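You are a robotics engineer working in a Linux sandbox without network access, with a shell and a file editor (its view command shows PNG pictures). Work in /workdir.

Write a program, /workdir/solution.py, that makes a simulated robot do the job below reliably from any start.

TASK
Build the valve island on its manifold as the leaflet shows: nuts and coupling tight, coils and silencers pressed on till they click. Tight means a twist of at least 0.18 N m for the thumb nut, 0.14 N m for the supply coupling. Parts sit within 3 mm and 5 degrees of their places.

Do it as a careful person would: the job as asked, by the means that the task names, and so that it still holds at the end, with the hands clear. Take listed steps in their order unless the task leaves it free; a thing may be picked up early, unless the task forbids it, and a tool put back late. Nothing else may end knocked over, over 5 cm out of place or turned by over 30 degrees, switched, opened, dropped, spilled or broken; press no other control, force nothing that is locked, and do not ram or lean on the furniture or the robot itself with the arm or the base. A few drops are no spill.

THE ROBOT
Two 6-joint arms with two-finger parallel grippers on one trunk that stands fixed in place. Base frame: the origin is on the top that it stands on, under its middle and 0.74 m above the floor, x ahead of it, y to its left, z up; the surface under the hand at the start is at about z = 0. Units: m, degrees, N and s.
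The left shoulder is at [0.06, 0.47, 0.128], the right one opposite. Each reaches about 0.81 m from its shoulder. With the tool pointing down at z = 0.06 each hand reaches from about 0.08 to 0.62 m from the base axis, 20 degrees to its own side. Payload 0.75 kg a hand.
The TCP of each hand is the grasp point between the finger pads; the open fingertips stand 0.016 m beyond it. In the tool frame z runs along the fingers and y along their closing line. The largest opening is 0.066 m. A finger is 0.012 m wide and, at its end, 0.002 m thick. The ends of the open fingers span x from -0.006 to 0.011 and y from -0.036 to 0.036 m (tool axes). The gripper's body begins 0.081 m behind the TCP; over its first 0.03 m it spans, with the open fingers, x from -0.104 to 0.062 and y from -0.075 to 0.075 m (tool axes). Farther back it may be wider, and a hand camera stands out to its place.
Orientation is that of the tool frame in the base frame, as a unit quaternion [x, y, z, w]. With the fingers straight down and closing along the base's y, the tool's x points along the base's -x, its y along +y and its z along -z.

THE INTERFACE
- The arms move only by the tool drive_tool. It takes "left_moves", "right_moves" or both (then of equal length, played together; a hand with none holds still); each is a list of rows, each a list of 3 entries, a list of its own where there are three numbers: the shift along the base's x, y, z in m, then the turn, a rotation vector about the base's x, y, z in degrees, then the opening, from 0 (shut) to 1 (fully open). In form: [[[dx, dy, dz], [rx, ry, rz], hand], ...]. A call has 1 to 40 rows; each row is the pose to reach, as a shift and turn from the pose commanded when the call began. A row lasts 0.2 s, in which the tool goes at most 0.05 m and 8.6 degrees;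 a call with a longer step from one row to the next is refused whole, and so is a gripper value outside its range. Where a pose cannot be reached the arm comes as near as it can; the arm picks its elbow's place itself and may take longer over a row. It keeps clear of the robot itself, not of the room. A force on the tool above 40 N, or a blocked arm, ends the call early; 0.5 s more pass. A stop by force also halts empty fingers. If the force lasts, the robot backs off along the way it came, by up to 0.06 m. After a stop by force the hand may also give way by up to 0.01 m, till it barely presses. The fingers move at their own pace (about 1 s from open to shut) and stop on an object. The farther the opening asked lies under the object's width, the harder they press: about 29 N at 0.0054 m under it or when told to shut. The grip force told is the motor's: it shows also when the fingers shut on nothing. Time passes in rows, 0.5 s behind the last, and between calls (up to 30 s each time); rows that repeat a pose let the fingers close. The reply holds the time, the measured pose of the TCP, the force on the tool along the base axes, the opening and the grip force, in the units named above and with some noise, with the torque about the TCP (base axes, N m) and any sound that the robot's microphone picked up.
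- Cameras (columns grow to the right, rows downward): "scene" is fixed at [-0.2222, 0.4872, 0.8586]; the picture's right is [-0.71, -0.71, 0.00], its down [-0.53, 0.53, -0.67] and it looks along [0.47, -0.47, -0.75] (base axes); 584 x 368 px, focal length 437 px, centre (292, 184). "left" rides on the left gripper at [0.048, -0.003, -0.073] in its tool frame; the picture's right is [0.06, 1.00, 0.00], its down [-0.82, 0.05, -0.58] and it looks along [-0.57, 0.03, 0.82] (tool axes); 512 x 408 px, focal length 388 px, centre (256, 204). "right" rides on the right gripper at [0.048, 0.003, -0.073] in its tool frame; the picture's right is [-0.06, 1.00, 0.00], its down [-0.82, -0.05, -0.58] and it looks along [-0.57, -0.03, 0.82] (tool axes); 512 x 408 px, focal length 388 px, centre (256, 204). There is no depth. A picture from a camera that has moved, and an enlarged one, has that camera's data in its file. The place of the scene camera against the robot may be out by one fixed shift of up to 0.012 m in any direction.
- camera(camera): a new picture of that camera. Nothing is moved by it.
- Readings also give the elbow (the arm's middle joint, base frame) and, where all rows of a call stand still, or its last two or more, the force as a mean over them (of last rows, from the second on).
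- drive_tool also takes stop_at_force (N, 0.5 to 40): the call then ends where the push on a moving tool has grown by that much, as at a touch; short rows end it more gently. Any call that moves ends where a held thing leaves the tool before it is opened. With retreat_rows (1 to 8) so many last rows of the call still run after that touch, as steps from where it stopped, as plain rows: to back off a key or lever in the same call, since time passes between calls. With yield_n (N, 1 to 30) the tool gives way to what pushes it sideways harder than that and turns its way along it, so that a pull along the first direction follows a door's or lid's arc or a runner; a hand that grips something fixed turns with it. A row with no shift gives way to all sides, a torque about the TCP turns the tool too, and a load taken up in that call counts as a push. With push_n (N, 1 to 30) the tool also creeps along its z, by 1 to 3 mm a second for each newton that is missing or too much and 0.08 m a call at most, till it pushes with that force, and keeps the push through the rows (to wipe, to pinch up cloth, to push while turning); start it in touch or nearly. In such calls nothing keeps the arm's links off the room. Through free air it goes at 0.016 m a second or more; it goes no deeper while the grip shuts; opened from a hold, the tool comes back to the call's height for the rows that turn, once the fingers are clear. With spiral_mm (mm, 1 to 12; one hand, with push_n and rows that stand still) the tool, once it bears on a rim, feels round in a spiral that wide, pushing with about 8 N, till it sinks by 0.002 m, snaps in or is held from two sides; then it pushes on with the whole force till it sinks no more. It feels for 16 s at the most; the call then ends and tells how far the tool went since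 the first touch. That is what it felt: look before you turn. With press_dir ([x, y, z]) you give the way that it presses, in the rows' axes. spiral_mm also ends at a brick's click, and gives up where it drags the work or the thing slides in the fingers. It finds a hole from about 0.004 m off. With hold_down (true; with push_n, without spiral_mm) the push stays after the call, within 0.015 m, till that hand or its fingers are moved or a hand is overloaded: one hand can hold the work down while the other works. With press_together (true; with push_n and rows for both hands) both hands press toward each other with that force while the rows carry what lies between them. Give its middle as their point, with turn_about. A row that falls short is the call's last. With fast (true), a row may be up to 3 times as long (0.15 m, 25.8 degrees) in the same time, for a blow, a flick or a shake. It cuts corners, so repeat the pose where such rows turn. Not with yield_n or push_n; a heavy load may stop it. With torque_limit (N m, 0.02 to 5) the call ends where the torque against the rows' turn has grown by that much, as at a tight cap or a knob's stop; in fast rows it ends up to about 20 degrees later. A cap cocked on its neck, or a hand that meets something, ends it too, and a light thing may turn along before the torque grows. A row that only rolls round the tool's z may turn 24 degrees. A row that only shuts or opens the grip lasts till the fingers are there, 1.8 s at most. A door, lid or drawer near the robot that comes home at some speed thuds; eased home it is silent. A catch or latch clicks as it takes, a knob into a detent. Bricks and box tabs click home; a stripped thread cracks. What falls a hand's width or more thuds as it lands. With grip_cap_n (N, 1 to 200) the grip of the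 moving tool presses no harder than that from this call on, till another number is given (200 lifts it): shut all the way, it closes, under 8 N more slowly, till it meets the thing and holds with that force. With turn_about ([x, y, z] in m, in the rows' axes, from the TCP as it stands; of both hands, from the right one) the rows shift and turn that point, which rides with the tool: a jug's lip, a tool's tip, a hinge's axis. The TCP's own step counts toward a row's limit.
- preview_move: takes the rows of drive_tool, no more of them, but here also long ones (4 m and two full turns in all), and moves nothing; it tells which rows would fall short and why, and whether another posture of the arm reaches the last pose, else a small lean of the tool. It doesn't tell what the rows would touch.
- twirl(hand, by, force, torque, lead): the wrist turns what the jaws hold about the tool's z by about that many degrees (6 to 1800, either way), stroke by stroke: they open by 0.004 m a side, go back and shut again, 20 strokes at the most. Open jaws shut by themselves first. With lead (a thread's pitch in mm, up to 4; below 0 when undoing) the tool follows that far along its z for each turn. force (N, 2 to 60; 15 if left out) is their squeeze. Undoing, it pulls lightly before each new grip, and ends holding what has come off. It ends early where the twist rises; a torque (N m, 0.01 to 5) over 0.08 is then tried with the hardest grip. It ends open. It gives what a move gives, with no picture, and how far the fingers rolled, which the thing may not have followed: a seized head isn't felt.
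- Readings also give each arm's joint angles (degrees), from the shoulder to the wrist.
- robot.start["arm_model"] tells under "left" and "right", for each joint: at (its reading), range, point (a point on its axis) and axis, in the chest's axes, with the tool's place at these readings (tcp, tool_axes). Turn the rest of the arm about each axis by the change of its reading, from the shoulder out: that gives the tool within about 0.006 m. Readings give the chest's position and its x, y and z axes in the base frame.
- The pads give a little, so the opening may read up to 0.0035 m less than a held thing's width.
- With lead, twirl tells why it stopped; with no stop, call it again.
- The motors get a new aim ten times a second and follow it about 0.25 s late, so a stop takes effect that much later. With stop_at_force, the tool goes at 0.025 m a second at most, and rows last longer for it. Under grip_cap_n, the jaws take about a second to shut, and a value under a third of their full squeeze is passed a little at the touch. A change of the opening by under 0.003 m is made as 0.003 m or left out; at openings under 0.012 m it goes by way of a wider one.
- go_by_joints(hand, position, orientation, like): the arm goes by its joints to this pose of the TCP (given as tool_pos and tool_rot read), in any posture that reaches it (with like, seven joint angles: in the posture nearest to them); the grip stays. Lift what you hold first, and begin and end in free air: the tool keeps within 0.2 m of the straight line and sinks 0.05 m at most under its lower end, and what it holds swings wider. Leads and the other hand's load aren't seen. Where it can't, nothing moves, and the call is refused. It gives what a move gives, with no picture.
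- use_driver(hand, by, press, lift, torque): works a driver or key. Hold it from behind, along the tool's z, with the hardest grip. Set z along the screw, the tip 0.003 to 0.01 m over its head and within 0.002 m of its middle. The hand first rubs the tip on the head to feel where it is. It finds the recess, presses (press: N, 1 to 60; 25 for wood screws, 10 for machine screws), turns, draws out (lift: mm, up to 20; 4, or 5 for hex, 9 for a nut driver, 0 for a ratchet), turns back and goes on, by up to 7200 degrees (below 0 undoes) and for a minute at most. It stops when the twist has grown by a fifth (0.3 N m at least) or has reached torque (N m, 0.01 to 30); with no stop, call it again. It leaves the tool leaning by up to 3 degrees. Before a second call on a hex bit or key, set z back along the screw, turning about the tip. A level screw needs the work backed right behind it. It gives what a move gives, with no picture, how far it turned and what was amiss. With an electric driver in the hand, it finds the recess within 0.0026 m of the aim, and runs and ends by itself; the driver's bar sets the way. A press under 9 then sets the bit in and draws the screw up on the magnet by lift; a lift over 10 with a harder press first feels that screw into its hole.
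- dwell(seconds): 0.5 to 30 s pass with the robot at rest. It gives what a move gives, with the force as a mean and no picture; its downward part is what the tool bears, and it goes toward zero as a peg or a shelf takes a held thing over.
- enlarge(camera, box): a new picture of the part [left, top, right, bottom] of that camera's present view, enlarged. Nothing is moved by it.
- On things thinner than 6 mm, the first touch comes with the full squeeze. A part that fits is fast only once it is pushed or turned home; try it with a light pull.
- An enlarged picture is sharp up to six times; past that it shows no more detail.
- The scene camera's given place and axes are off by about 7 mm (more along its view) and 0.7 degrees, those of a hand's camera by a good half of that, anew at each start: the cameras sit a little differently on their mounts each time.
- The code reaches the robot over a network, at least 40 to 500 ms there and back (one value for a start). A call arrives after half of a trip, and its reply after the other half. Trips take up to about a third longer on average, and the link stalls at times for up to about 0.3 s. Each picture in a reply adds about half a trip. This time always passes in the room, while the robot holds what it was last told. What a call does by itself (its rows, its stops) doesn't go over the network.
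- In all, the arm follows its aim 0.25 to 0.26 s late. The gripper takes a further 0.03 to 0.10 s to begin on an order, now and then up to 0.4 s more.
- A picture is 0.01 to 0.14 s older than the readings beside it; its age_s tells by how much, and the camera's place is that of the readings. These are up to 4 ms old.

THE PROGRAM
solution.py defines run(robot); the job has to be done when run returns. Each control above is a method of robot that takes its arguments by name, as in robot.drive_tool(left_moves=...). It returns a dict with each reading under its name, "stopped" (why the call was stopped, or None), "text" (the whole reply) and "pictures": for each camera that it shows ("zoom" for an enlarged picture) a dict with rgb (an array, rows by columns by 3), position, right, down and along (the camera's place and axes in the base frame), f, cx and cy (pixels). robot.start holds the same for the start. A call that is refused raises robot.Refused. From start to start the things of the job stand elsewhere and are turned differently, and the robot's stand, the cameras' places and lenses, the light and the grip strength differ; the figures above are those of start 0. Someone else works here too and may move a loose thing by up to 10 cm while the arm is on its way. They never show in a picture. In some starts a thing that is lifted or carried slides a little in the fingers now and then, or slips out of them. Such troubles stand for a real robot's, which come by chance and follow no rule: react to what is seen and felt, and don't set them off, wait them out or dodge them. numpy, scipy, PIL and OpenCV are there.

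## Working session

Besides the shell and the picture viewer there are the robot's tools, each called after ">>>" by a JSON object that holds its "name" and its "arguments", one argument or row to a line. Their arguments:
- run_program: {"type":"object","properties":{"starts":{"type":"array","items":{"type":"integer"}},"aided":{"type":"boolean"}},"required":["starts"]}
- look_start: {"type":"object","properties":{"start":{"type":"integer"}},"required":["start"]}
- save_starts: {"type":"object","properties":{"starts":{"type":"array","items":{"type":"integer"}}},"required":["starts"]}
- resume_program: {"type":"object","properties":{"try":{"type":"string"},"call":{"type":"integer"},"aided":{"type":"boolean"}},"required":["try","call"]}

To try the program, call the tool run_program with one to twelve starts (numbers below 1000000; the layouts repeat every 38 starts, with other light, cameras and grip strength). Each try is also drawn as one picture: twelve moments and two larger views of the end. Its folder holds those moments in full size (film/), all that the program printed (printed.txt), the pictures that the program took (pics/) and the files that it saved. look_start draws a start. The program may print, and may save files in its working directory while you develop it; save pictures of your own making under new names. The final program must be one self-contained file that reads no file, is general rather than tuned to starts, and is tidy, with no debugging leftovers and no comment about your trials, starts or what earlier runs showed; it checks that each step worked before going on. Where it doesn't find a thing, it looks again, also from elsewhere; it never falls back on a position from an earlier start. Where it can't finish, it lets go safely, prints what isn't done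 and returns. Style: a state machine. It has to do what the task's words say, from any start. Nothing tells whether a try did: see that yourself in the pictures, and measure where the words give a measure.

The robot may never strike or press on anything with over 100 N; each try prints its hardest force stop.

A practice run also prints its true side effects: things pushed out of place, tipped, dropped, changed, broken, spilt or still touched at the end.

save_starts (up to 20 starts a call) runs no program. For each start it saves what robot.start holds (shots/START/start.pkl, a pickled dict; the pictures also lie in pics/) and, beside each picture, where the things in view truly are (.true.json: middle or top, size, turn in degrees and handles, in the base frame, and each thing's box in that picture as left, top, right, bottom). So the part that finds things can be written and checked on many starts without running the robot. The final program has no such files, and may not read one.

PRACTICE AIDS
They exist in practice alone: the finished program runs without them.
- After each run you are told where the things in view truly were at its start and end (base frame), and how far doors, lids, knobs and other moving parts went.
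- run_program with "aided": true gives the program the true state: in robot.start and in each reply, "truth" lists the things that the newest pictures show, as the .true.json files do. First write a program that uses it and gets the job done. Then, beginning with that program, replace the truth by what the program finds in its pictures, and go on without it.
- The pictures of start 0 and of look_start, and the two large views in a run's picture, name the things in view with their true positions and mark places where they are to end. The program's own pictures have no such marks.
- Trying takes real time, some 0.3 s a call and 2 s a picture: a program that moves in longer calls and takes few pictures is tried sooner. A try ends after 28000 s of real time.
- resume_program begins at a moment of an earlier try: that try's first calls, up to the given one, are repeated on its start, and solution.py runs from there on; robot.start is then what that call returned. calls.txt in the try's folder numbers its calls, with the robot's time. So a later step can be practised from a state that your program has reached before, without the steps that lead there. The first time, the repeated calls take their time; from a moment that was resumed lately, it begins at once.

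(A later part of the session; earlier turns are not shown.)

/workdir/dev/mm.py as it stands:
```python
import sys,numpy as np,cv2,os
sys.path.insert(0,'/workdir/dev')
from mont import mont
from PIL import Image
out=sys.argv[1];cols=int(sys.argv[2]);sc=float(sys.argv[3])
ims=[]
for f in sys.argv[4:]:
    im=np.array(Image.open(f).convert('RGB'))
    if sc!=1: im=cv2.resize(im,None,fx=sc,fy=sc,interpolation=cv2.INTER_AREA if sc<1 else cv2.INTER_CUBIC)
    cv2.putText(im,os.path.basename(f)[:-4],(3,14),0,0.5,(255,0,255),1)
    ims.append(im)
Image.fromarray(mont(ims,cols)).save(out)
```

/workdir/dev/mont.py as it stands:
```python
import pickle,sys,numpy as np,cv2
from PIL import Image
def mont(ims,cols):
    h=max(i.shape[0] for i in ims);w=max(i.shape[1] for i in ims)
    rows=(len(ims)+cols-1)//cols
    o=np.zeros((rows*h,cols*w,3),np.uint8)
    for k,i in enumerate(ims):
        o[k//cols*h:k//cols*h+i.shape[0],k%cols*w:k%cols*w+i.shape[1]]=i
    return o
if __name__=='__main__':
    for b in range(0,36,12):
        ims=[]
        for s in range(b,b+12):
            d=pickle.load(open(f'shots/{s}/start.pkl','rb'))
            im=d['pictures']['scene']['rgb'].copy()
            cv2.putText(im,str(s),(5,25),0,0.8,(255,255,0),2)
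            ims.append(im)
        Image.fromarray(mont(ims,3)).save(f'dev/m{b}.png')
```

>>> {"name": "run_program", "arguments": {
  "starts": [0,1,2,3,4,5,7,9,10,11,38,39],
  "aided": true
}}

```text
start 0: the program ran to its end; ended at 3 s after 2 calls; force stops 0; side effects: none; picture: runs/005_start0/film.png
truly, at the start (base frame, m): silver air valve middle [0.202, 0.279, 0.03], turned 173.0 degrees; red air valve middle [0.282, 0.197, 0.03], turned 130.0 degrees; silver air valve middle [0.132, -0.086, 0.03], turned -121.0 degrees; blanking block middle [0.432, 0.22, 0.015], turned -137.0 degrees; clamp bar middle [0.301, 0.395, 0.005], turned -156.0 degrees; thumb nut middle [0.458, 0.155, 0.008], turned -27.0 degrees; thumb nut middle [0.423, 0.052, 0.008], turned -139.0 degrees; solenoid coil middle [0.404, -0.064, 0.014], turned -114.0 degrees; solenoid coil middle [0.443, -0.256, 0.014], turned -73.0 degrees; solenoid coil middle [0.387, -0.316, 0.014], turned -163.0 degrees; exhaust silencer middle [0.431, -0.395, 0.009], turned -20.0 degrees; exhaust silencer middle [0.235, -0.524, 0.009], turned -95.0 degrees; supply coupling middle [0.185, -0.179, 0.012], turned -45.0 degrees; leaflet middle [0.593, -0.107, 0.133], turned -86.0 degrees
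truly, at the end (base frame, m): silver air valve middle [0.202, 0.279, 0.03], turned 173.0 degrees; red air valve middle [0.282, 0.197, 0.03], turned 130.0 degrees; silver air valve middle [0.132, -0.086, 0.03], turned -121.0 degrees; blanking block middle [0.432, 0.22, 0.015], turned -137.0 degrees; clamp bar middle [0.301, 0.395, 0.005], turned -156.0 degrees; thumb nut middle [0.458, 0.155, 0.008], turned -27.0 degrees; thumb nut middle [0.423, 0.052, 0.008], turned -139.0 degrees; solenoid coil middle [0.404, -0.064, 0.014], turned -114.0 degrees; solenoid coil middle [0.443, -0.256, 0.014], turned -73.0 degrees; solenoid coil middle [0.387, -0.316, 0.014], turned -163.0 degrees; exhaust silencer middle [0.431, -0.395, 0.009], turned -20.0 degrees; exhaust silencer middle [0.235, -0.524, 0.009], turned -95.0 degrees; supply coupling middle [0.185, -0.179, 0.012], turned -45.0 degrees
clock: 3.0
left_tool_pos: [0.3024, 0.4672, 0.3006]
left_tool_rot: [0.001, 1.0, -0.001, -0.01]
left_force: [2.4, 0.0, -0.2]
left_torque: [0.04, -0.21, 0.01]
left_gripper_width: 0.066
left_gripper_force: 0.1
left_joint angles: [0.6, -19.7, 0.0, 96.3, 0.1, 104.6, 0.5]
left_elbow: [0.015, 0.4701, 0.4311]
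right_tool_pos: [0.3016, -0.4702, 0.3016]
right_tool_rot: [-0.001, 1.0, 0.003, -0.01]
right_force: [3.1, -0.1, -0.3]
right_torque: [-0.04, -0.16, -0.02]
right_gripper_width: 0.066
right_gripper_force: 0.0
right_joint angles: [-0.2, -19.8, 0.0, 96.2, 0.3, 104.9, -0.3]
right_elbow: [0.0141, -0.4698, 0.4301]
left joints allow a turn about the tool's z of: [170.0, -170.0]
right joints allow a turn about the tool's z of: [170.0, -170.0]
chest position: [0.0, 0.0, 0.1281]
chest axes: [[1.0, 0.0, 0.0], [0.0, 1.0, 0.0], [0.0, 0.0, 1.0]]
[] ['stopped', 'text', 'clock', 'left_tool_pos', 'left_tool_rot', 'left_force', 'left_torque', 'left_gripper_width', 'left_gripper_force', 'left_joint angles', 'left_elbow', 'right_tool_pos', 'right_tool_rot', 'right_force', 'right_torque', 'right_gripper_width', 'right_gripper_force', 'right_joint angles', 'right_elbow', "left joints allow a turn about the tool's z of", "right joints allow a turn about the tool's z of", 'chest position', 'chest axes', 'truth', 'pictures']

start 1: the program ran to its end; ended at 3 s after 2 calls; force stops 0; side effects: none; picture: runs/005_start1/film.png
truly, at the start (base frame, m): silver air valve middle [0.413, -0.025, 0.03], turned 49.0 degrees; red air valve middle [0.223, 0.456, 0.03], turned 78.0 degrees; silver air valve middle [0.175, 0.172, 0.03], turned -3.0 degrees; blanking block middle [0.441, 0.326, 0.015], turned -126.0 degrees; clamp bar middle [0.282, 0.339, 0.005], turned 166.0 degrees; thumb nut middle [0.444, -0.126, 0.008], turned 53.0 degrees; thumb nut middle [0.366, 0.185, 0.008], turned 94.0 degrees; solenoid coil middle [0.349, -0.386, 0.014], turned 99.0 degrees; solenoid coil middle [0.157, -0.043, 0.014], turned 6.0 degrees; solenoid coil middle [0.402, -0.238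, 0.014], turned 47.0 degrees; exhaust silencer middle [0.261, -0.342, 0.009], turned -153.0 degrees; exhaust silencer middle [0.435, -0.322, 0.009], turned -47.0 degrees; supply coupling middle [0.363, -0.325, 0.012], turned -90.0 degrees; leaflet middle [0.601, 0.031, 0.133], turned -95.0 degrees
truly, at the end (base frame, m): silver air valve middle [0.413, -0.025, 0.03], turned 49.0 degrees; red air valve middle [0.223, 0.456, 0.03], turned 78.0 degrees; silver air valve middle [0.175, 0.172, 0.03], turned -3.0 degrees; blanking block middle [0.441, 0.326, 0.015], turned -126.0 degrees; clamp bar middle [0.282, 0.339, 0.005], turned 166.0 degrees; thumb nut middle [0.444, -0.126, 0.008], turned 53.0 degrees; thumb nut middle [0.366, 0.185, 0.008], turned 94.0 degrees; solenoid coil middle [0.349, -0.386, 0.014], turned 99.0 degrees; solenoid coil middle [0.157, -0.043, 0.014], turned 6.0 degrees; solenoid coil middle [0.402, -0.238, 0.014], turned 47.0 degrees; exhaust silencer middle [0.261, -0.342, 0.009], turned -153.0 degrees; exhaust silencer middle [0.435, -0.322, 0.009], turned -47.0 degrees; supply coupling middle [0.363, -0.325, 0.012], turned -90.0 degrees
clock: 3.0
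left_tool_pos: [0.3037, 0.4702, 0.302]
left_tool_rot: [0.002, 1.0, -0.003, -0.008]
left_force: [3.2, -0.6, -0.4]
left_torque: [0.05, -0.14, -0.02]
left_gripper_width: 0.0659
left_gripper_force: 0.0
left_joint angles: [-0.3, -19.6, 0.0, 95.9, 0.3, 104.7, -0.5]
left_elbow: [0.015, 0.4699, 0.4308]
right_tool_pos: [0.3021, -0.4694, 0.2979]
right_tool_rot: [0.0, 1.0, 0.0, -0.011]
right_force: [0.3, -0.7, -3.4]
right_torque: [-0.03, -0.14, -0.01]
right_gripper_width: 0.0659
right_gripper_force: 0.1
right_joint angles: [0.1, -19.8, 0.0, 96.9, 0.0, 104.3, 0.1]
right_elbow: [0.0138, -0.4702, 0.4302]
left joints allow a turn about the tool's z of: [170.0, -170.0]
right joints allow a turn about the tool's z of: [170.0, -170.0]
chest position: [0.0001, -0.0, 0.128]
chest axes: [[1.0, 0.0, 0.0], [0.0, 1.0, 0.0], [0.0, 0.0, 1.0]]
[] ['stopped', 'text', 'clock', 'left_tool_pos', 'left_tool_rot', 'left_force', 'left_torque', 'left_gripper_width', 'left_gripper_force', 'left_joint angles', 'left_elbow', 'right_tool_pos', 'right_tool_rot', 'right_force', 'right_torque', 'right_gripper_width', 'right_gripper_force', 'right_joint angles', 'right_elbow', "left joints allow a turn about the tool's z of", "right joints allow a turn about the tool's z of", 'chest position', 'chest axes', 'truth', 'pictures']

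start 2: the program ran to its end; ended at 3 s after 2 calls; force stops 0; side effects: none; picture: runs/005_start2/film.png
truly, at the start (base frame, m): silver air valve middle [0.08, 0.115, 0.03], turned -112.0 degrees; red air valve middle [0.388, 0.398, 0.03], turned -117.0 degrees; silver air valve middle [0.137, 0.065, 0.03], turned -94.0 degrees; blanking block middle [0.237, 0.387, 0.015], turned 155.0 degrees; clamp bar middle [0.273, 0.307, 0.005], turned 173.0 degrees; thumb nut middle [0.158, 0.122, 0.008], turned -29.0 degrees; thumb nut middle [0.429, 0.216, 0.008], turned 35.0 degrees; solenoid coil middle [0.197, -0.224, 0.014], turned 170.0 degrees; solenoid coil middle [0.406, 0.117, 0.014], turned -21.0 degrees; solenoid coil middle [0.329, -0.36, 0.014], turned 69.0 degrees; exhaust silencer middle [0.157, -0.08, 0.009], turned 174.0 degrees; exhaust silencer middle [0.282, -0.162, 0.009], turned 97.0 degrees; supply coupling middle [0.189, -0.321, 0.012], turned 162.0 degrees; leaflet middle [0.568, -0.02, 0.133], turned -92.0 degrees
truly, at the end (base frame, m): silver air valve middle [0.08, 0.115, 0.03], turned -112.0 degrees; red air valve middle [0.388, 0.398, 0.03], turned -117.0 degrees; silver air valve middle [0.137, 0.065, 0.03], turned -94.0 degrees; blanking block middle [0.237, 0.387, 0.015], turned 155.0 degrees; clamp bar middle [0.273, 0.307, 0.005], turned 173.0 degrees; thumb nut middle [0.158, 0.122, 0.008], turned -29.0 degrees; thumb nut middle [0.429, 0.216, 0.008], turned 35.0 degrees; solenoid coil middle [0.197, -0.224, 0.014], turned 170.0 degrees; solenoid coil middle [0.406, 0.117, 0.014], turned -21.0 degrees; solenoid coil middle [0.329, -0.36, 0.014], turned 69.0 degrees; exhaust silencer middle [0.157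, -0.08, 0.009], turned 174.0 degrees; exhaust silencer middle [0.282, -0.162, 0.009], turned 97.0 degrees; supply coupling middle [0.189, -0.321, 0.012], turned 162.0 degrees
clock: 3.0
left_tool_pos: [0.3023, 0.4702, 0.2984]
left_tool_rot: [0.001, 1.0, 0.0, -0.012]
left_force: [1.0, 0.0, -3.2]
left_torque: [0.03, -0.13, 0.0]
left_gripper_width: 0.066
left_gripper_force: 0.0
left_joint angles: [0.0, -19.7, 0.0, 96.7, 0.0, 104.5, -0.1]
left_elbow: [0.0151, 0.4699, 0.4309]
right_tool_pos: [0.304, -0.4703, 0.3008]
right_tool_rot: [-0.001, 1.0, 0.003, -0.008]
right_force: [2.8, -0.7, 0.4]
right_torque: [-0.02, -0.16, -0.02]
right_gripper_width: 0.066
right_gripper_force: 0.0
right_joint angles: [-0.3, -19.6, 0.0, 96.1, 0.3, 104.4, -0.4]
right_elbow: [0.0159, -0.47, 0.4309]
left joints allow a turn about the tool's z of: [170.0, -170.0]
right joints allow a turn about the tool's z of: [170.0, -170.0]
chest position: [-0.0002, -0.0001, 0.1278]
chest axes: [[1.0, 0.0, 0.0], [0.0, 1.0, 0.0], [0.0, 0.0, 1.0]]
[] ['stopped', 'text', 'clock', 'left_tool_pos', 'left_tool_rot', 'left_force', 'left_torque', 'left_gripper_width', 'left_gripper_force', 'left_joint angles', 'left_elbow', 'right_tool_pos', 'right_tool_rot', 'right_force', 'right_torque', 'right_gripper_width', 'right_gripper_force', 'right_joint angles', 'right_elbow', "left joints allow a turn about the tool's z of", "right joints allow a turn about the tool's z of", 'chest position', 'chest axes', 'truth', 'pictures']

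start 3: the program ran to its end; ended at 3 s after 2 calls; force stops 0; side effects: none; picture: runs/005_start3/film.png
truly, at the start (base frame, m): silver air valve middle [0.376, 0.054, 0.03], turned -141.0 degrees; red air valve middle [0.135, 0.065, 0.03], turned -128.0 degrees; silver air valve middle [0.112, -0.224, 0.03], turned -153.0 degrees; blanking block middle [0.292, 0.146, 0.015], turned -41.0 degrees; clamp bar middle [0.166, 0.288, 0.005], turned 4.0 degrees; thumb nut middle [0.38, -0.052, 0.008], turned -11.0 degrees; thumb nut middle [0.258, 0.393, 0.008], turned -85.0 degrees; solenoid coil middle [0.25, -0.33, 0.014], turned -81.0 degrees; solenoid coil middle [0.469, -0.356, 0.014], turned 137.0 degrees; exhaust silencer middle [0.389, -0.356, 0.009], turned 91.0 degrees; exhaust silencer middle [0.354, -0.125, 0.009], turned -81.0 degrees; supply coupling middle [0.187, -0.363, 0.012], turned 14.0 degrees; leaflet middle [0.535, 0.003, 0.133], turned -88.0 degrees
truly, at the end (base frame, m): silver air valve middle [0.376, 0.054, 0.03], turned -141.0 degrees; red air valve middle [0.135, 0.065, 0.03], turned -128.0 degrees; silver air valve middle [0.112, -0.224, 0.03], turned -153.0 degrees; blanking block middle [0.292, 0.146, 0.015], turned -41.0 degrees; clamp bar middle [0.166, 0.288, 0.005], turned 4.0 degrees; thumb nut middle [0.38, -0.052, 0.008], turned -11.0 degrees; thumb nut middle [0.258, 0.393, 0.008], turned -85.0 degrees; solenoid coil middle [0.421, -0.506, 0.014], turned 80.0 degrees; solenoid coil middle [0.25, -0.33, 0.014], turned -81.0 degrees; solenoid coil middle [0.469, -0.356, 0.014], turned 137.0 degrees; exhaust silencer middle [0.389, -0.356, 0.009], turned 91.0 degrees; exhaust silencer middle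 [0.354, -0.125, 0.009], turned -81.0 degrees; supply coupling middle [0.187, -0.363, 0.012], turned 14.0 degrees
clock: 3.0
left_tool_pos: [0.303, 0.47, 0.3069]
left_tool_rot: [0.002, 1.0, -0.005, -0.007]
left_force: [4.8, 0.2, 1.6]
left_torque: [0.05, -0.16, 0.03]
left_gripper_width: 0.0661
left_gripper_force: 0.2
left_joint angles: [-0.4, -19.6, 0.0, 94.9, 0.6, 105.5, -0.5]
left_elbow: [0.016, 0.4701, 0.431]
right_tool_pos: [0.303, -0.4694, 0.2963]
right_tool_rot: [-0.001, 1.0, 0.002, -0.013]
right_force: [1.1, 0.2, -3.1]
right_torque: [-0.02, -0.14, -0.02]
right_gripper_width: 0.0661
right_gripper_force: 0.1
right_joint angles: [-0.1, -19.6, 0.0, 97.0, 0.3, 104.2, -0.2]
right_elbow: [0.0149, -0.4701, 0.4311]
left joints allow a turn about the tool's z of: [170.0, -170.0]
right joints allow a turn about the tool's z of: [170.0, -170.0]
chest position: [-0.0, 0.0001, 0.1281]
chest axes: [[1.0, 0.0, 0.0], [0.0, 1.0, 0.0], [0.0, 0.0, 1.0]]
[] ['stopped', 'text', 'clock', 'left_tool_pos', 'left_tool_rot', 'left_force', 'left_torque', 'left_gripper_width', 'left_gripper_force', 'left_joint angles', 'left_elbow', 'right_tool_pos', 'right_tool_rot', 'right_force', 'right_torque', 'right_gripper_width', 'right_gripper_force', 'right_joint angles', 'right_elbow', "left joints allow a turn about the tool's z of", "right joints allow a turn about the tool's z of", 'chest position', 'chest axes', 'truth', 'pictures']

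start 4: the program ran to its end; ended at 3 s after 2 calls; force stops 0; side effects: none; picture: runs/005_start4/film.png
truly, at the start (base frame, m): silver air valve middle [0.333, 0.066, 0.03], turned -110.0 degrees; red air valve middle [0.166, -0.024, 0.03], turned -30.0 degrees; silver air valve middle [0.352, 0.287, 0.03], turned 100.0 degrees; blanking block middle [0.272, 0.149, 0.015], turned -22.0 degrees; clamp bar middle [0.052, 0.255, 0.005], turned 72.0 degrees; thumb nut middle [0.145, 0.162, 0.008], turned 160.0 degrees; thumb nut middle [0.154, -0.12, 0.008], turned 118.0 degrees; solenoid coil middle [0.239, -0.334, 0.014], turned -69.0 degrees; solenoid coil middle [0.407, -0.247, 0.014], turned 102.0 degrees; solenoid coil middle [0.232, -0.571, 0.014], turned -42.0 degrees; exhaust silencer middle [0.418, -0.068, 0.009], turned -129.0 degrees; exhaust silencer middle [0.201, -0.234, 0.009], turned 107.0 degrees; supply coupling middle [0.336, -0.431, 0.012], turned -78.0 degrees
truly, at the end (base frame, m): silver air valve middle [0.333, 0.066, 0.03], turned -110.0 degrees; red air valve middle [0.166, -0.024, 0.03], turned -30.0 degrees; silver air valve middle [0.352, 0.287, 0.03], turned 100.0 degrees; blanking block middle [0.272, 0.149, 0.015], turned -22.0 degrees; clamp bar middle [0.052, 0.255, 0.005], turned 72.0 degrees; thumb nut middle [0.145, 0.162, 0.008], turned 160.0 degrees; thumb nut middle [0.154, -0.12, 0.008], turned 118.0 degrees; solenoid coil middle [0.239, -0.334, 0.014], turned -69.0 degrees; solenoid coil middle [0.407, -0.247, 0.014], turned 102.0 degrees; solenoid coil middle [0.232, -0.571, 0.014], turned -42.0 degrees; exhaust silencer middle [0.418, -0.068, 0.009], turned -129.0 degrees; exhaust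 silencer middle [0.201, -0.234, 0.009], turned 107.0 degrees; supply coupling middle [0.336, -0.431, 0.012], turned -78.0 degrees
clock: 3.0
left_tool_pos: [0.3026, 0.47, 0.2975]
left_tool_rot: [0.002, 1.0, 0.001, -0.01]
left_force: [5.0, -1.1, 3.7]
left_torque: [-0.01, 0.13, -0.01]
left_gripper_width: 0.066
left_gripper_force: 0.0
left_joint angles: [0.1, -19.8, 0.0, 97.0, -0.1, 104.1, -0.2]
left_elbow: [0.0149, 0.4702, 0.43]
right_tool_pos: [0.3028, -0.4695, 0.2983]
right_tool_rot: [0.0, 1.0, 0.0, -0.011]
right_force: [4.9, 0.7, 4.1]
right_torque: [0.04, 0.17, -0.03]
right_gripper_width: 0.066
right_gripper_force: 0.1
right_joint angles: [0.1, -19.8, 0.0, 96.8, 0.0, 104.2, 0.0]
right_elbow: [0.0141, -0.4699, 0.4301]
left joints allow a turn about the tool's z of: [170.0, -170.0]
right joints allow a turn about the tool's z of: [170.0, -170.0]
chest position: [0.0001, -0.0002, 0.1279]
chest axes: [[1.0, 0.0, 0.0], [0.0, 1.0, 0.0], [0.0, 0.0, 1.0]]
[] ['stopped', 'text', 'clock', 'left_tool_pos', 'left_tool_rot', 'left_force', 'left_torque', 'left_gripper_width', 'left_gripper_force', 'left_joint angles', 'left_elbow', 'right_tool_pos', 'right_tool_rot', 'right_force', 'right_torque', 'right_gripper_width', 'right_gripper_force', 'right_joint angles', 'right_elbow', "left joints allow a turn about the tool's z of", "right joints allow a turn about the tool's z of", 'chest position', 'chest axes', 'truth', 'pictures']

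start 5: the program ran to its end; ended at 4 s after 2 calls; force stops 0; side effects: none; picture: runs/005_start5/film.png
truly, at the start (base frame, m): silver air valve middle [0.182, 0.159, 0.03], turned -51.0 degrees; red air valve middle [0.417, 0.223, 0.03], turned -176.0 degrees; silver air valve middle [0.161, 0.265, 0.03], turned -83.0 degrees; blanking block middle [0.2, 0.466, 0.015], turned 180.0 degrees; clamp bar middle [0.328, 0.371, 0.005], turned -37.0 degrees; thumb nut middle [0.456, 0.365, 0.008], turned -70.0 degrees; thumb nut middle [0.261, 0.258, 0.008], turned -14.0 degrees; solenoid coil middle [0.405, 0.061, 0.014], turned -180.0 degrees; solenoid coil middle [0.174, -0.16, 0.014], turned -19.0 degrees; solenoid coil middle [0.294, -0.2, 0.014], turned -6.0 degrees; exhaust silencer middle [0.149, -0.332, 0.009], turned -28.0 degrees; exhaust silencer middle [0.122, -0.168, 0.009], turned 87.0 degrees; supply coupling middle [0.403, -0.034, 0.012], turned 141.0 degrees
truly, at the end (base frame, m): silver air valve middle [0.182, 0.159, 0.03], turned -51.0 degrees; red air valve middle [0.417, 0.223, 0.03], turned -176.0 degrees; silver air valve middle [0.161, 0.265, 0.03], turned -83.0 degrees; blanking block middle [0.2, 0.466, 0.015], turned 180.0 degrees; clamp bar middle [0.328, 0.371, 0.005], turned -37.0 degrees; thumb nut middle [0.456, 0.365, 0.008], turned -70.0 degrees; thumb nut middle [0.261, 0.258, 0.008], turned -14.0 degrees; solenoid coil middle [0.405, 0.061, 0.014], turned -180.0 degrees; solenoid coil middle [0.174, -0.16, 0.014], turned -19.0 degrees; solenoid coil middle [0.294, -0.2, 0.014], turned -6.0 degrees; exhaust silencer middle [0.122, -0.168, 0.009], turned 87.0 degrees; supply coupling middle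 [0.403, -0.034, 0.012], turned 141.0 degrees
clock: 3.0
left_tool_pos: [0.3029, 0.4683, 0.2961]
left_tool_rot: [0.001, 1.0, -0.003, -0.012]
left_force: [2.0, -0.7, -1.4]
left_torque: [-0.06, -0.11, 0.02]
left_gripper_width: 0.0659
left_gripper_force: 0.1
left_joint angles: [0.1, -19.7, 0.0, 97.1, 0.3, 104.0, 0.1]
left_elbow: [0.0149, 0.47, 0.4309]
right_tool_pos: [0.3031, -0.4703, 0.295]
right_tool_rot: [0.001, 1.0, -0.001, -0.013]
right_force: [0.2, 0.4, -3.3]
right_torque: [-0.05, -0.12, -0.01]
right_gripper_width: 0.0659
right_gripper_force: 0.0
right_joint angles: [0.0, -19.6, 0.0, 97.3, -0.1, 103.9, 0.0]
right_elbow: [0.0161, -0.4699, 0.4309]
left joints allow a turn about the tool's z of: [170.0, -170.0]
right joints allow a turn about the tool's z of: [170.0, -170.0]
chest position: [0.0001, 0.0001, 0.1282]
chest axes: [[1.0, 0.0, 0.0], [0.0, 1.0, 0.0], [0.0, 0.0, 1.0]]
[] ['stopped', 'text', 'clock', 'left_tool_pos', 'left_tool_rot', 'left_force', 'left_torque', 'left_gripper_width', 'left_gripper_force', 'left_joint angles', 'left_elbow', 'right_tool_pos', 'right_tool_rot', 'right_force', 'right_torque', 'right_gripper_width', 'right_gripper_force', 'right_joint angles', 'right_elbow', "left joints allow a turn about the tool's z of", "right joints allow a turn about the tool's z of", 'chest position', 'chest axes', 'truth', 'pictures']

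start 7: the program ran to its end; ended at 4 s after 2 calls; force stops 0; side effects: none; picture: runs/005_start7/film.png
truly, at the start (base frame, m): silver air valve middle [0.139, 0.331, 0.03], turned -132.0 degrees; red air valve middle [0.162, 0.084, 0.03], turned 139.0 degrees; silver air valve middle [0.41, 0.058, 0.03], turned 104.0 degrees; blanking block middle [0.396, 0.365, 0.015], turned 128.0 degrees; clamp bar middle [0.276, 0.302, 0.005], turned -71.0 degrees; thumb nut middle [0.425, -0.019, 0.008], turned 44.0 degrees; thumb nut middle [0.176, -0.062, 0.008], turned 155.0 degrees; solenoid coil middle [0.258, -0.275, 0.014], turned -133.0 degrees; solenoid coil middle [0.294, -0.414, 0.014], turned 104.0 degrees; solenoid coil middle [0.129, -0.285, 0.014], turned -163.0 degrees; exhaust silencer middle [0.328, -0.264, 0.009], turned -144.0 degrees; exhaust silencer middle [0.453, -0.186, 0.009], turned -47.0 degrees; leaflet middle [0.616, -0.044, 0.133], turned -92.0 degrees
truly, at the end (base frame, m): silver air valve middle [0.139, 0.331, 0.03], turned -132.0 degrees; red air valve middle [0.162, 0.084, 0.03], turned 139.0 degrees; silver air valve middle [0.41, 0.058, 0.03], turned 104.0 degrees; blanking block middle [0.396, 0.365, 0.015], turned 128.0 degrees; clamp bar middle [0.276, 0.302, 0.005], turned -71.0 degrees; thumb nut middle [0.425, -0.019, 0.008], turned 44.0 degrees; thumb nut middle [0.176, -0.062, 0.008], turned 155.0 degrees; solenoid coil middle [0.258, -0.275, 0.014], turned -133.0 degrees; solenoid coil middle [0.294, -0.414, 0.014], turned 104.0 degrees; solenoid coil middle [0.129, -0.285, 0.014], turned -163.0 degrees; exhaust silencer middle [0.328, -0.264, 0.009], turned -144.0 degrees; exhaust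 silencer middle [0.453, -0.186, 0.009], turned -47.0 degrees
clock: 3.1
left_tool_pos: [0.3038, 0.4707, 0.3028]
left_tool_rot: [0.001, 1.0, -0.003, -0.008]
left_force: [3.6, -0.6, 3.6]
left_torque: [0.02, -0.14, 0.0]
left_gripper_width: 0.066
left_gripper_force: 0.1
left_joint angles: [-0.4, -19.5, 0.0, 95.7, 0.3, 104.8, -0.5]
left_elbow: [0.0159, 0.47, 0.431]
right_tool_pos: [0.3038, -0.4699, 0.3013]
right_tool_rot: [-0.002, 1.0, 0.003, -0.007]
right_force: [3.9, 0.7, 2.4]
right_torque: [-0.04, -0.19, 0.02]
right_gripper_width: 0.066
right_gripper_force: 0.1
right_joint angles: [-0.2, -19.7, 0.0, 96.1, 0.3, 104.4, -0.3]
right_elbow: [0.0149, -0.4701, 0.4309]
left joints allow a turn about the tool's z of: [170.0, -170.0]
right joints allow a turn about the tool's z of: [170.0, -170.0]
chest position: [-0.0001, 0.0001, 0.1281]
chest axes: [[1.0, 0.0, 0.0], [0.0, 1.0, 0.0], [0.0, 0.0, 1.0]]
[] ['stopped', 'text', 'clock', 'left_tool_pos', 'left_tool_rot', 'left_force', 'left_torque', 'left_gripper_width', 'left_gripper_force', 'left_joint angles', 'left_elbow', 'right_tool_pos', 'right_tool_rot', 'right_force', 'right_torque', 'right_gripper_width', 'right_gripper_force', 'right_joint angles', 'right_elbow', "left joints allow a turn about the tool's z of", "right joints allow a turn about the tool's z of", 'chest position', 'chest axes', 'truth', 'pictures']

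start 9: the program ran to its end; ended at 4 s after 2 calls; force stops 0; side effects: none; picture: runs/005_start9/film.png
truly, at the start (base frame, m): silver air valve middle [0.418, -0.163, 0.03], turned -107.0 degrees; red air valve middle [0.377, -0.073, 0.03], turned 173.0 degrees; silver air valve middle [0.174, -0.141, 0.03], turned -59.0 degrees; blanking block middle [0.143, -0.024, 0.015], turned -6.0 degrees; clamp bar middle [0.423, 0.299, 0.005], turned 65.0 degrees; thumb nut middle [0.072, 0.317, 0.008], turned -166.0 degrees; thumb nut middle [0.287, 0.119, 0.008], turned 160.0 degrees; solenoid coil middle [0.197, -0.555, 0.014], turned 24.0 degrees; solenoid coil middle [0.298, -0.528, 0.014], turned 115.0 degrees; solenoid coil middle [0.39, -0.313, 0.014], turned -76.0 degrees; exhaust silencer middle [0.378, -0.481, 0.009], turned 146.0 degrees; exhaust silencer middle [0.321, -0.422, 0.009], turned -149.0 degrees; supply coupling middle [0.235, -0.357, 0.012], turned 145.0 degrees; leaflet middle [0.594, -0.063, 0.133], turned -88.0 degrees
truly, at the end (base frame, m): silver air valve middle [0.418, -0.163, 0.03], turned -107.0 degrees; red air valve middle [0.377, -0.073, 0.03], turned 173.0 degrees; silver air valve middle [0.174, -0.141, 0.03], turned -59.0 degrees; blanking block middle [0.143, -0.024, 0.015], turned -6.0 degrees; clamp bar middle [0.423, 0.299, 0.005], turned 65.0 degrees; thumb nut middle [0.072, 0.317, 0.008], turned -166.0 degrees; thumb nut middle [0.287, 0.119, 0.008], turned 160.0 degrees; solenoid coil middle [0.197, -0.555, 0.014], turned 24.0 degrees; solenoid coil middle [0.298, -0.528, 0.014], turned 115.0 degrees; solenoid coil middle [0.39, -0.313, 0.014], turned -76.0 degrees; exhaust silencer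 middle [0.378, -0.481, 0.009], turned 146.0 degrees; exhaust silencer middle [0.321, -0.422, 0.009], turned -149.0 degrees; supply coupling middle [0.235, -0.357, 0.012], turned 145.0 degrees
clock: 3.1
left_tool_pos: [0.303, 0.47, 0.2985]
left_tool_rot: [-0.001, 1.0, 0.001, -0.01]
left_force: [4.8, -0.1, 3.7]
left_torque: [0.0, 0.14, 0.0]
left_gripper_width: 0.066
left_gripper_force: 0.1
left_joint angles: [0.1, -19.7, 0.0, 96.7, -0.1, 104.2, 0.1]
left_elbow: [0.0152, 0.47, 0.4309]
right_tool_pos: [0.3021, -0.4694, 0.3004]
right_tool_rot: [-0.001, 1.0, 0.001, -0.008]
right_force: [4.9, 0.6, 2.7]
right_torque: [-0.03, 0.14, -0.03]
right_gripper_width: 0.066
right_gripper_force: 0.0
right_joint angles: [0.1, -19.9, 0.0, 96.5, 0.1, 104.4, -0.1]
right_elbow: [0.0141, -0.4701, 0.43]
left joints allow a turn about the tool's z of: [170.0, -170.0]
right joints allow a turn about the tool's z of: [170.0, -170.0]
chest position: [0.0, 0.0002, 0.1279]
chest axes: [[1.0, 0.0, 0.0], [0.0, 1.0, 0.0], [0.0, 0.0, 1.0]]
[] ['stopped', 'text', 'clock', 'left_tool_pos', 'left_tool_rot', 'left_force', 'left_torque', 'left_gripper_width', 'left_gripper_force', 'left_joint angles', 'left_elbow', 'right_tool_pos', 'right_tool_rot', 'right_force', 'right_torque', 'right_gripper_width', 'right_gripper_force', 'right_joint angles', 'right_elbow', "left joints allow a turn about the tool's z of", "right joints allow a turn about the tool's z of", 'chest position', 'chest axes', 'truth', 'pictures']

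start 10: the program ran to its end; ended at 4 s after 2 calls; force stops 0; side effects: none; picture: runs/005_start10/film.png
truly, at the start (base frame, m): silver air valve middle [0.351, 0.118, 0.03], turned -162.0 degrees; red air valve middle [0.424, 0.343, 0.03], turned -90.0 degrees; silver air valve middle [0.132, -0.031, 0.03], turned -37.0 degrees; blanking block middle [0.147, 0.269, 0.015], turned 107.0 degrees; clamp bar middle [0.419, 0.271, 0.005], turned 163.0 degrees; thumb nut middle [0.342, -0.055, 0.008], turned -135.0 degrees; thumb nut middle [0.063, 0.092, 0.008], turned -72.0 degrees; solenoid coil middle [0.169, -0.379, 0.014], turned -67.0 degrees; solenoid coil middle [0.135, -0.175, 0.014], turned 28.0 degrees; solenoid coil middle [0.434, -0.345, 0.014], turned -28.0 degrees; exhaust silencer middle [0.173, 0.047, 0.009], turned -114.0 degrees; exhaust silencer middle [0.137, -0.276, 0.009], turned -47.0 degrees; supply coupling middle [0.236, -0.314, 0.012], turned 129.0 degrees; leaflet middle [0.523, -0.038, 0.133], turned -102.0 degrees
truly, at the end (base frame, m): silver air valve middle [0.351, 0.118, 0.03], turned -162.0 degrees; red air valve middle [0.424, 0.343, 0.03], turned -90.0 degrees; silver air valve middle [0.132, -0.031, 0.03], turned -37.0 degrees; blanking block middle [0.147, 0.269, 0.015], turned 107.0 degrees; clamp bar middle [0.419, 0.271, 0.005], turned 163.0 degrees; thumb nut middle [0.342, -0.055, 0.008], turned -135.0 degrees; thumb nut middle [0.063, 0.092, 0.008], turned -72.0 degrees; solenoid coil middle [0.169, -0.379, 0.014], turned -67.0 degrees; solenoid coil middle [0.135, -0.175, 0.014], turned 28.0 degrees; solenoid coil middle [0.434, -0.345, 0.014], turned -28.0 degrees; exhaust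 silencer middle [0.173, 0.047, 0.009], turned -114.0 degrees; exhaust silencer middle [0.137, -0.276, 0.009], turned -47.0 degrees; supply coupling middle [0.236, -0.314, 0.012], turned 129.0 degrees
clock: 3.1
left_tool_pos: [0.3044, 0.471, 0.3025]
left_tool_rot: [0.001, 1.0, -0.002, -0.006]
left_force: [4.1, 0.0, 1.3]
left_torque: [-0.02, -0.21, 0.02]
left_gripper_width: 0.066
left_gripper_force: 0.0
left_joint angles: [-0.3, -19.6, 0.0, 95.8, 0.2, 104.5, -0.4]
left_elbow: [0.015, 0.4701, 0.431]
right_tool_pos: [0.3023, -0.4682, 0.3006]
right_tool_rot: [0.0, 1.0, -0.001, -0.006]
right_force: [2.8, 0.9, 2.0]
right_torque: [-0.02, -0.14, -0.03]
right_gripper_width: 0.066
right_gripper_force: 0.0
right_joint angles: [0.4, -20.0, 0.0, 96.6, -0.1, 104.2, 0.4]
right_elbow: [0.013, -0.4699, 0.4301]
left joints allow a turn about the tool's z of: [170.0, -170.0]
right joints allow a turn about the tool's z of: [170.0, -170.0]
chest position: [0.0002, 0.0001, 0.1279]
chest axes: [[1.0, 0.0, 0.0], [0.0, 1.0, 0.0], [0.0, 0.0, 1.0]]
[] ['stopped', 'text', 'clock', 'left_tool_pos', 'left_tool_rot', 'left_force', 'left_torque', 'left_gripper_width', 'left_gripper_force', 'left_joint angles', 'left_elbow', 'right_tool_pos', 'right_tool_rot', 'right_force', 'right_torque', 'right_gripper_width', 'right_gripper_force', 'right_joint angles', 'right_elbow', "left joints allow a turn about the tool's z of", "right joints allow a turn about the tool's z of", 'chest position', 'chest axes', 'truth', 'pictures']

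start 11: the program ran to its end; ended at 3 s after 2 calls; force stops 0; side effects: none; picture: runs/005_start11/film.png
truly, at the start (base frame, m): silver air valve middle [0.399, -0.137, 0.03], turned 85.0 degrees; red air valve middle [0.187, -0.005, 0.03], turned -178.0 degrees; silver air valve middle [0.129, 0.204, 0.03], turned 114.0 degrees; blanking block middle [0.169, 0.272, 0.015], turned 23.0 degrees; clamp bar middle [0.36, 0.185, 0.005], turned -4.0 degrees; thumb nut middle [0.135, -0.028, 0.008], turned -2.0 degrees; thumb nut middle [0.291, 0.262, 0.008], turned 80.0 degrees; solenoid coil middle [0.41, -0.266, 0.014], turned 50.0 degrees; solenoid coil middle [0.366, -0.392, 0.014], turned -79.0 degrees; solenoid coil middle [0.434, -0.579, 0.014], turned 15.0 degrees; exhaust silencer middle [0.128, -0.1, 0.009], turned 50.0 degrees; exhaust silencer middle [0.184, -0.229, 0.009], turned -112.0 degrees; supply coupling middle [0.193, -0.417, 0.012], turned -130.0 degrees; leaflet middle [0.558, -0.138, 0.133], turned -89.0 degrees
truly, at the end (base frame, m): silver air valve middle [0.399, -0.137, 0.03], turned 85.0 degrees; red air valve middle [0.187, -0.005, 0.03], turned -178.0 degrees; silver air valve middle [0.129, 0.204, 0.03], turned 114.0 degrees; blanking block middle [0.169, 0.272, 0.015], turned 23.0 degrees; clamp bar middle [0.36, 0.185, 0.005], turned -4.0 degrees; thumb nut middle [0.135, -0.028, 0.008], turned -2.0 degrees; thumb nut middle [0.291, 0.262, 0.008], turned 80.0 degrees; solenoid coil middle [0.41, -0.266, 0.014], turned 50.0 degrees; solenoid coil middle [0.366, -0.392, 0.014], turned -79.0 degrees; solenoid coil middle [0.434, -0.579, 0.014], turned 15.0 degrees; exhaust silencer middle [0.128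, -0.1, 0.009], turned 50.0 degrees; exhaust silencer middle [0.184, -0.229, 0.009], turned -112.0 degrees; supply coupling middle [0.193, -0.417, 0.012], turned -130.0 degrees
clock: 3.0
left_tool_pos: [0.3056, 0.4696, 0.3012]
left_tool_rot: [0.0, 1.0, 0.0, -0.004]
left_force: [4.8, 1.0, 2.0]
left_torque: [-0.03, -0.15, -0.03]
left_gripper_width: 0.0661
left_gripper_force: 0.0
left_joint angles: [0.0, -19.6, 0.0, 96.1, 0.0, 104.1, 0.0]
left_elbow: [0.015, 0.4699, 0.431]
right_tool_pos: [0.3057, -0.4694, 0.3001]
right_tool_rot: [0.0, 1.0, 0.0, -0.003]
right_force: [4.5, 0.4, 1.4]
right_torque: [-0.07, -0.21, -0.02]
right_gripper_width: 0.0661
right_gripper_force: 0.0
right_joint angles: [0.2, -19.8, 0.0, 96.4, 0.0, 103.7, 0.2]
right_elbow: [0.0149, -0.47, 0.4311]
left joints allow a turn about the tool's z of: [170.0, -170.0]
right joints allow a turn about the tool's z of: [170.0, -170.0]
chest position: [0.0, -0.0, 0.1282]
chest axes: [[1.0, 0.0, 0.0], [0.0, 1.0, 0.0], [0.0, 0.0, 1.0]]
[] ['stopped', 'text', 'clock', 'left_tool_pos', 'left_tool_rot', 'left_force', 'left_torque', 'left_gripper_width', 'left_gripper_force', 'left_joint angles', 'left_elbow', 'right_tool_pos', 'right_tool_rot', 'right_force', 'right_torque', 'right_gripper_width', 'right_gripper_force', 'right_joint angles', 'right_elbow', "left joints allow a turn about the tool's z of", "right joints allow a turn about the tool's z of", 'chest position', 'chest axes', 'truth', 'pictures']

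start 38: the program ran to its end; ended at 3 s after 2 calls; force stops 0; side effects: none; picture: runs/005_start38/film.png
truly, at the start (base frame, m): silver air valve middle [0.202, 0.279, 0.03], turned 173.0 degrees; red air valve middle [0.282, 0.197, 0.03], turned 130.0 degrees; silver air valve middle [0.132, -0.086, 0.03], turned -121.0 degrees; blanking block middle [0.432, 0.22, 0.015], turned -137.0 degrees; clamp bar middle [0.301, 0.395, 0.005], turned -156.0 degrees; thumb nut middle [0.458, 0.155, 0.008], turned -27.0 degrees; thumb nut middle [0.423, 0.052, 0.008], turned -139.0 degrees; solenoid coil middle [0.404, -0.064, 0.014], turned -114.0 degrees; solenoid coil middle [0.443, -0.256, 0.014], turned -73.0 degrees; solenoid coil middle [0.387, -0.316, 0.014], turned -163.0 degrees; exhaust silencer middle [0.431, -0.395, 0.009], turned -20.0 degrees; exhaust silencer middle [0.235, -0.524, 0.009], turned -95.0 degrees; supply coupling middle [0.185, -0.179, 0.012], turned -45.0 degrees; leaflet middle [0.593, -0.107, 0.133], turned -86.0 degrees
truly, at the end (base frame, m): silver air valve middle [0.202, 0.279, 0.03], turned 173.0 degrees; red air valve middle [0.282, 0.197, 0.03], turned 130.0 degrees; silver air valve middle [0.132, -0.086, 0.03], turned -121.0 degrees; blanking block middle [0.432, 0.22, 0.015], turned -137.0 degrees; clamp bar middle [0.301, 0.395, 0.005], turned -156.0 degrees; thumb nut middle [0.458, 0.155, 0.008], turned -27.0 degrees; thumb nut middle [0.423, 0.052, 0.008], turned -139.0 degrees; solenoid coil middle [0.404, -0.064, 0.014], turned -114.0 degrees; solenoid coil middle [0.443, -0.256, 0.014], turned -73.0 degrees; solenoid coil middle [0.387, -0.316, 0.014], turned -163.0 degrees; exhaust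 silencer middle [0.431, -0.395, 0.009], turned -20.0 degrees; exhaust silencer middle [0.235, -0.524, 0.009], turned -95.0 degrees; supply coupling middle [0.185, -0.179, 0.012], turned -45.0 degrees
clock: 3.0
left_tool_pos: [0.3029, 0.4696, 0.3012]
left_tool_rot: [0.001, 1.0, -0.001, -0.009]
left_force: [2.9, -0.2, -0.5]
left_torque: [0.01, -0.18, 0.05]
left_gripper_width: 0.066
left_gripper_force: 0.0
left_joint angles: [0.0, -19.7, 0.0, 96.1, 0.1, 104.6, 0.0]
left_elbow: [0.015, 0.4699, 0.4309]
right_tool_pos: [0.3024, -0.4687, 0.3041]
right_tool_rot: [-0.001, 1.0, 0.0, -0.007]
right_force: [4.5, -0.1, 1.6]
right_torque: [0.01, -0.18, -0.02]
right_gripper_width: 0.066
right_gripper_force: 0.1
right_joint angles: [0.3, -19.8, 0.0, 95.6, 0.0, 105.0, 0.1]
right_elbow: [0.0149, -0.47, 0.4301]
left joints allow a turn about the tool's z of: [170.0, -170.0]
right joints allow a turn about the tool's z of: [170.0, -170.0]
chest position: [-0.0, 0.0001, 0.1281]
chest axes: [[1.0, 0.0, 0.0], [0.0, 1.0, 0.0], [0.0, 0.0, 1.0]]
[] ['stopped', 'text', 'clock', 'left_tool_pos', 'left_tool_rot', 'left_force', 'left_torque', 'left_gripper_width', 'left_gripper_force', 'left_joint angles', 'left_elbow', 'right_tool_pos', 'right_tool_rot', 'right_force', 'right_torque', 'right_gripper_width', 'right_gripper_force', 'right_joint angles', 'right_elbow', "left joints allow a turn about the tool's z of", "right joints allow a turn about the tool's z of", 'chest position', 'chest axes', 'truth', 'pictures']

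start 39: the program ran to its end; ended at 3 s after 2 calls; force stops 0; side effects: none; picture: runs/005_start39/film.png
truly, at the start (base frame, m): silver air valve middle [0.413, -0.025, 0.03], turned 49.0 degrees; red air valve middle [0.223, 0.456, 0.03], turned 78.0 degrees; silver air valve middle [0.175, 0.172, 0.03], turned -3.0 degrees; blanking block middle [0.441, 0.326, 0.015], turned -126.0 degrees; clamp bar middle [0.282, 0.339, 0.005], turned 166.0 degrees; thumb nut middle [0.444, -0.126, 0.008], turned 53.0 degrees; thumb nut middle [0.366, 0.185, 0.008], turned 94.0 degrees; solenoid coil middle [0.349, -0.386, 0.014], turned 99.0 degrees; solenoid coil middle [0.157, -0.043, 0.014], turned 6.0 degrees; solenoid coil middle [0.402, -0.238, 0.014], turned 47.0 degrees; exhaust silencer middle [0.261, -0.342, 0.009], turned -153.0 degrees; exhaust silencer middle [0.435, -0.322, 0.009], turned -47.0 degrees; supply coupling middle [0.363, -0.325, 0.012], turned -90.0 degrees; leaflet middle [0.601, 0.031, 0.133], turned -95.0 degrees
truly, at the end (base frame, m): silver air valve middle [0.413, -0.025, 0.03], turned 49.0 degrees; red air valve middle [0.223, 0.456, 0.03], turned 78.0 degrees; silver air valve middle [0.175, 0.172, 0.03], turned -3.0 degrees; blanking block middle [0.441, 0.326, 0.015], turned -126.0 degrees; clamp bar middle [0.282, 0.339, 0.005], turned 166.0 degrees; thumb nut middle [0.444, -0.126, 0.008], turned 53.0 degrees; thumb nut middle [0.366, 0.185, 0.008], turned 94.0 degrees; solenoid coil middle [0.349, -0.386, 0.014], turned 99.0 degrees; solenoid coil middle [0.157, -0.043, 0.014], turned 6.0 degrees; solenoid coil middle [0.402, -0.238, 0.014], turned 47.0 degrees; exhaust silencer middle [0.261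, -0.342, 0.009], turned -153.0 degrees; exhaust silencer middle [0.435, -0.322, 0.009], turned -47.0 degrees; supply coupling middle [0.363, -0.325, 0.012], turned -90.0 degrees
clock: 3.0
left_tool_pos: [0.3037, 0.4698, 0.3008]
left_tool_rot: [0.001, 1.0, -0.001, -0.011]
left_force: [1.5, -0.7, -0.5]
left_torque: [-0.01, -0.14, 0.02]
left_gripper_width: 0.0661
left_gripper_force: 0.0
left_joint angles: [0.0, -19.4, 0.0, 96.0, 0.1, 104.8, -0.2]
left_elbow: [0.016, 0.4698, 0.431]
right_tool_pos: [0.3039, -0.469, 0.3009]
right_tool_rot: [-0.001, 1.0, 0.0, -0.008]
right_force: [2.2, 0.7, 0.6]
right_torque: [-0.02, -0.18, -0.01]
right_gripper_width: 0.0661
right_gripper_force: 0.0
right_joint angles: [0.2, -19.6, 0.0, 96.1, 0.0, 104.5, 0.1]
right_elbow: [0.015, -0.47, 0.431]
left joints allow a turn about the tool's z of: [170.0, -170.0]
right joints allow a turn about the tool's z of: [170.0, -170.0]
chest position: [0.0, -0.0002, 0.128]
chest axes: [[1.0, 0.0, 0.0], [0.0, 1.0, 0.0], [0.0, 0.0, 1.0]]
[] ['stopped', 'text', 'clock', 'left_tool_pos', 'left_tool_rot', 'left_force', 'left_torque', 'left_gripper_width', 'left_gripper_force', 'left_joint angles', 'left_elbow', 'right_tool_pos', 'right_tool_rot', 'right_force', 'right_torque', 'right_gripper_width', 'right_gripper_force', 'right_joint angles', 'right_elbow', "left joints allow a turn about the tool's z of", "right joints allow a turn about the tool's z of", 'chest position', 'chest axes', 'truth', 'pictures']
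```

```bash
cd /workdir; python3 dev/mm.py dev/a.png 3 1 $(for s in 0 1 2 3 4 5 7 9 10 11 38 39; do ls runs/005_start$s/pics/*zoom.png; done)
```

```text
(no output)
```

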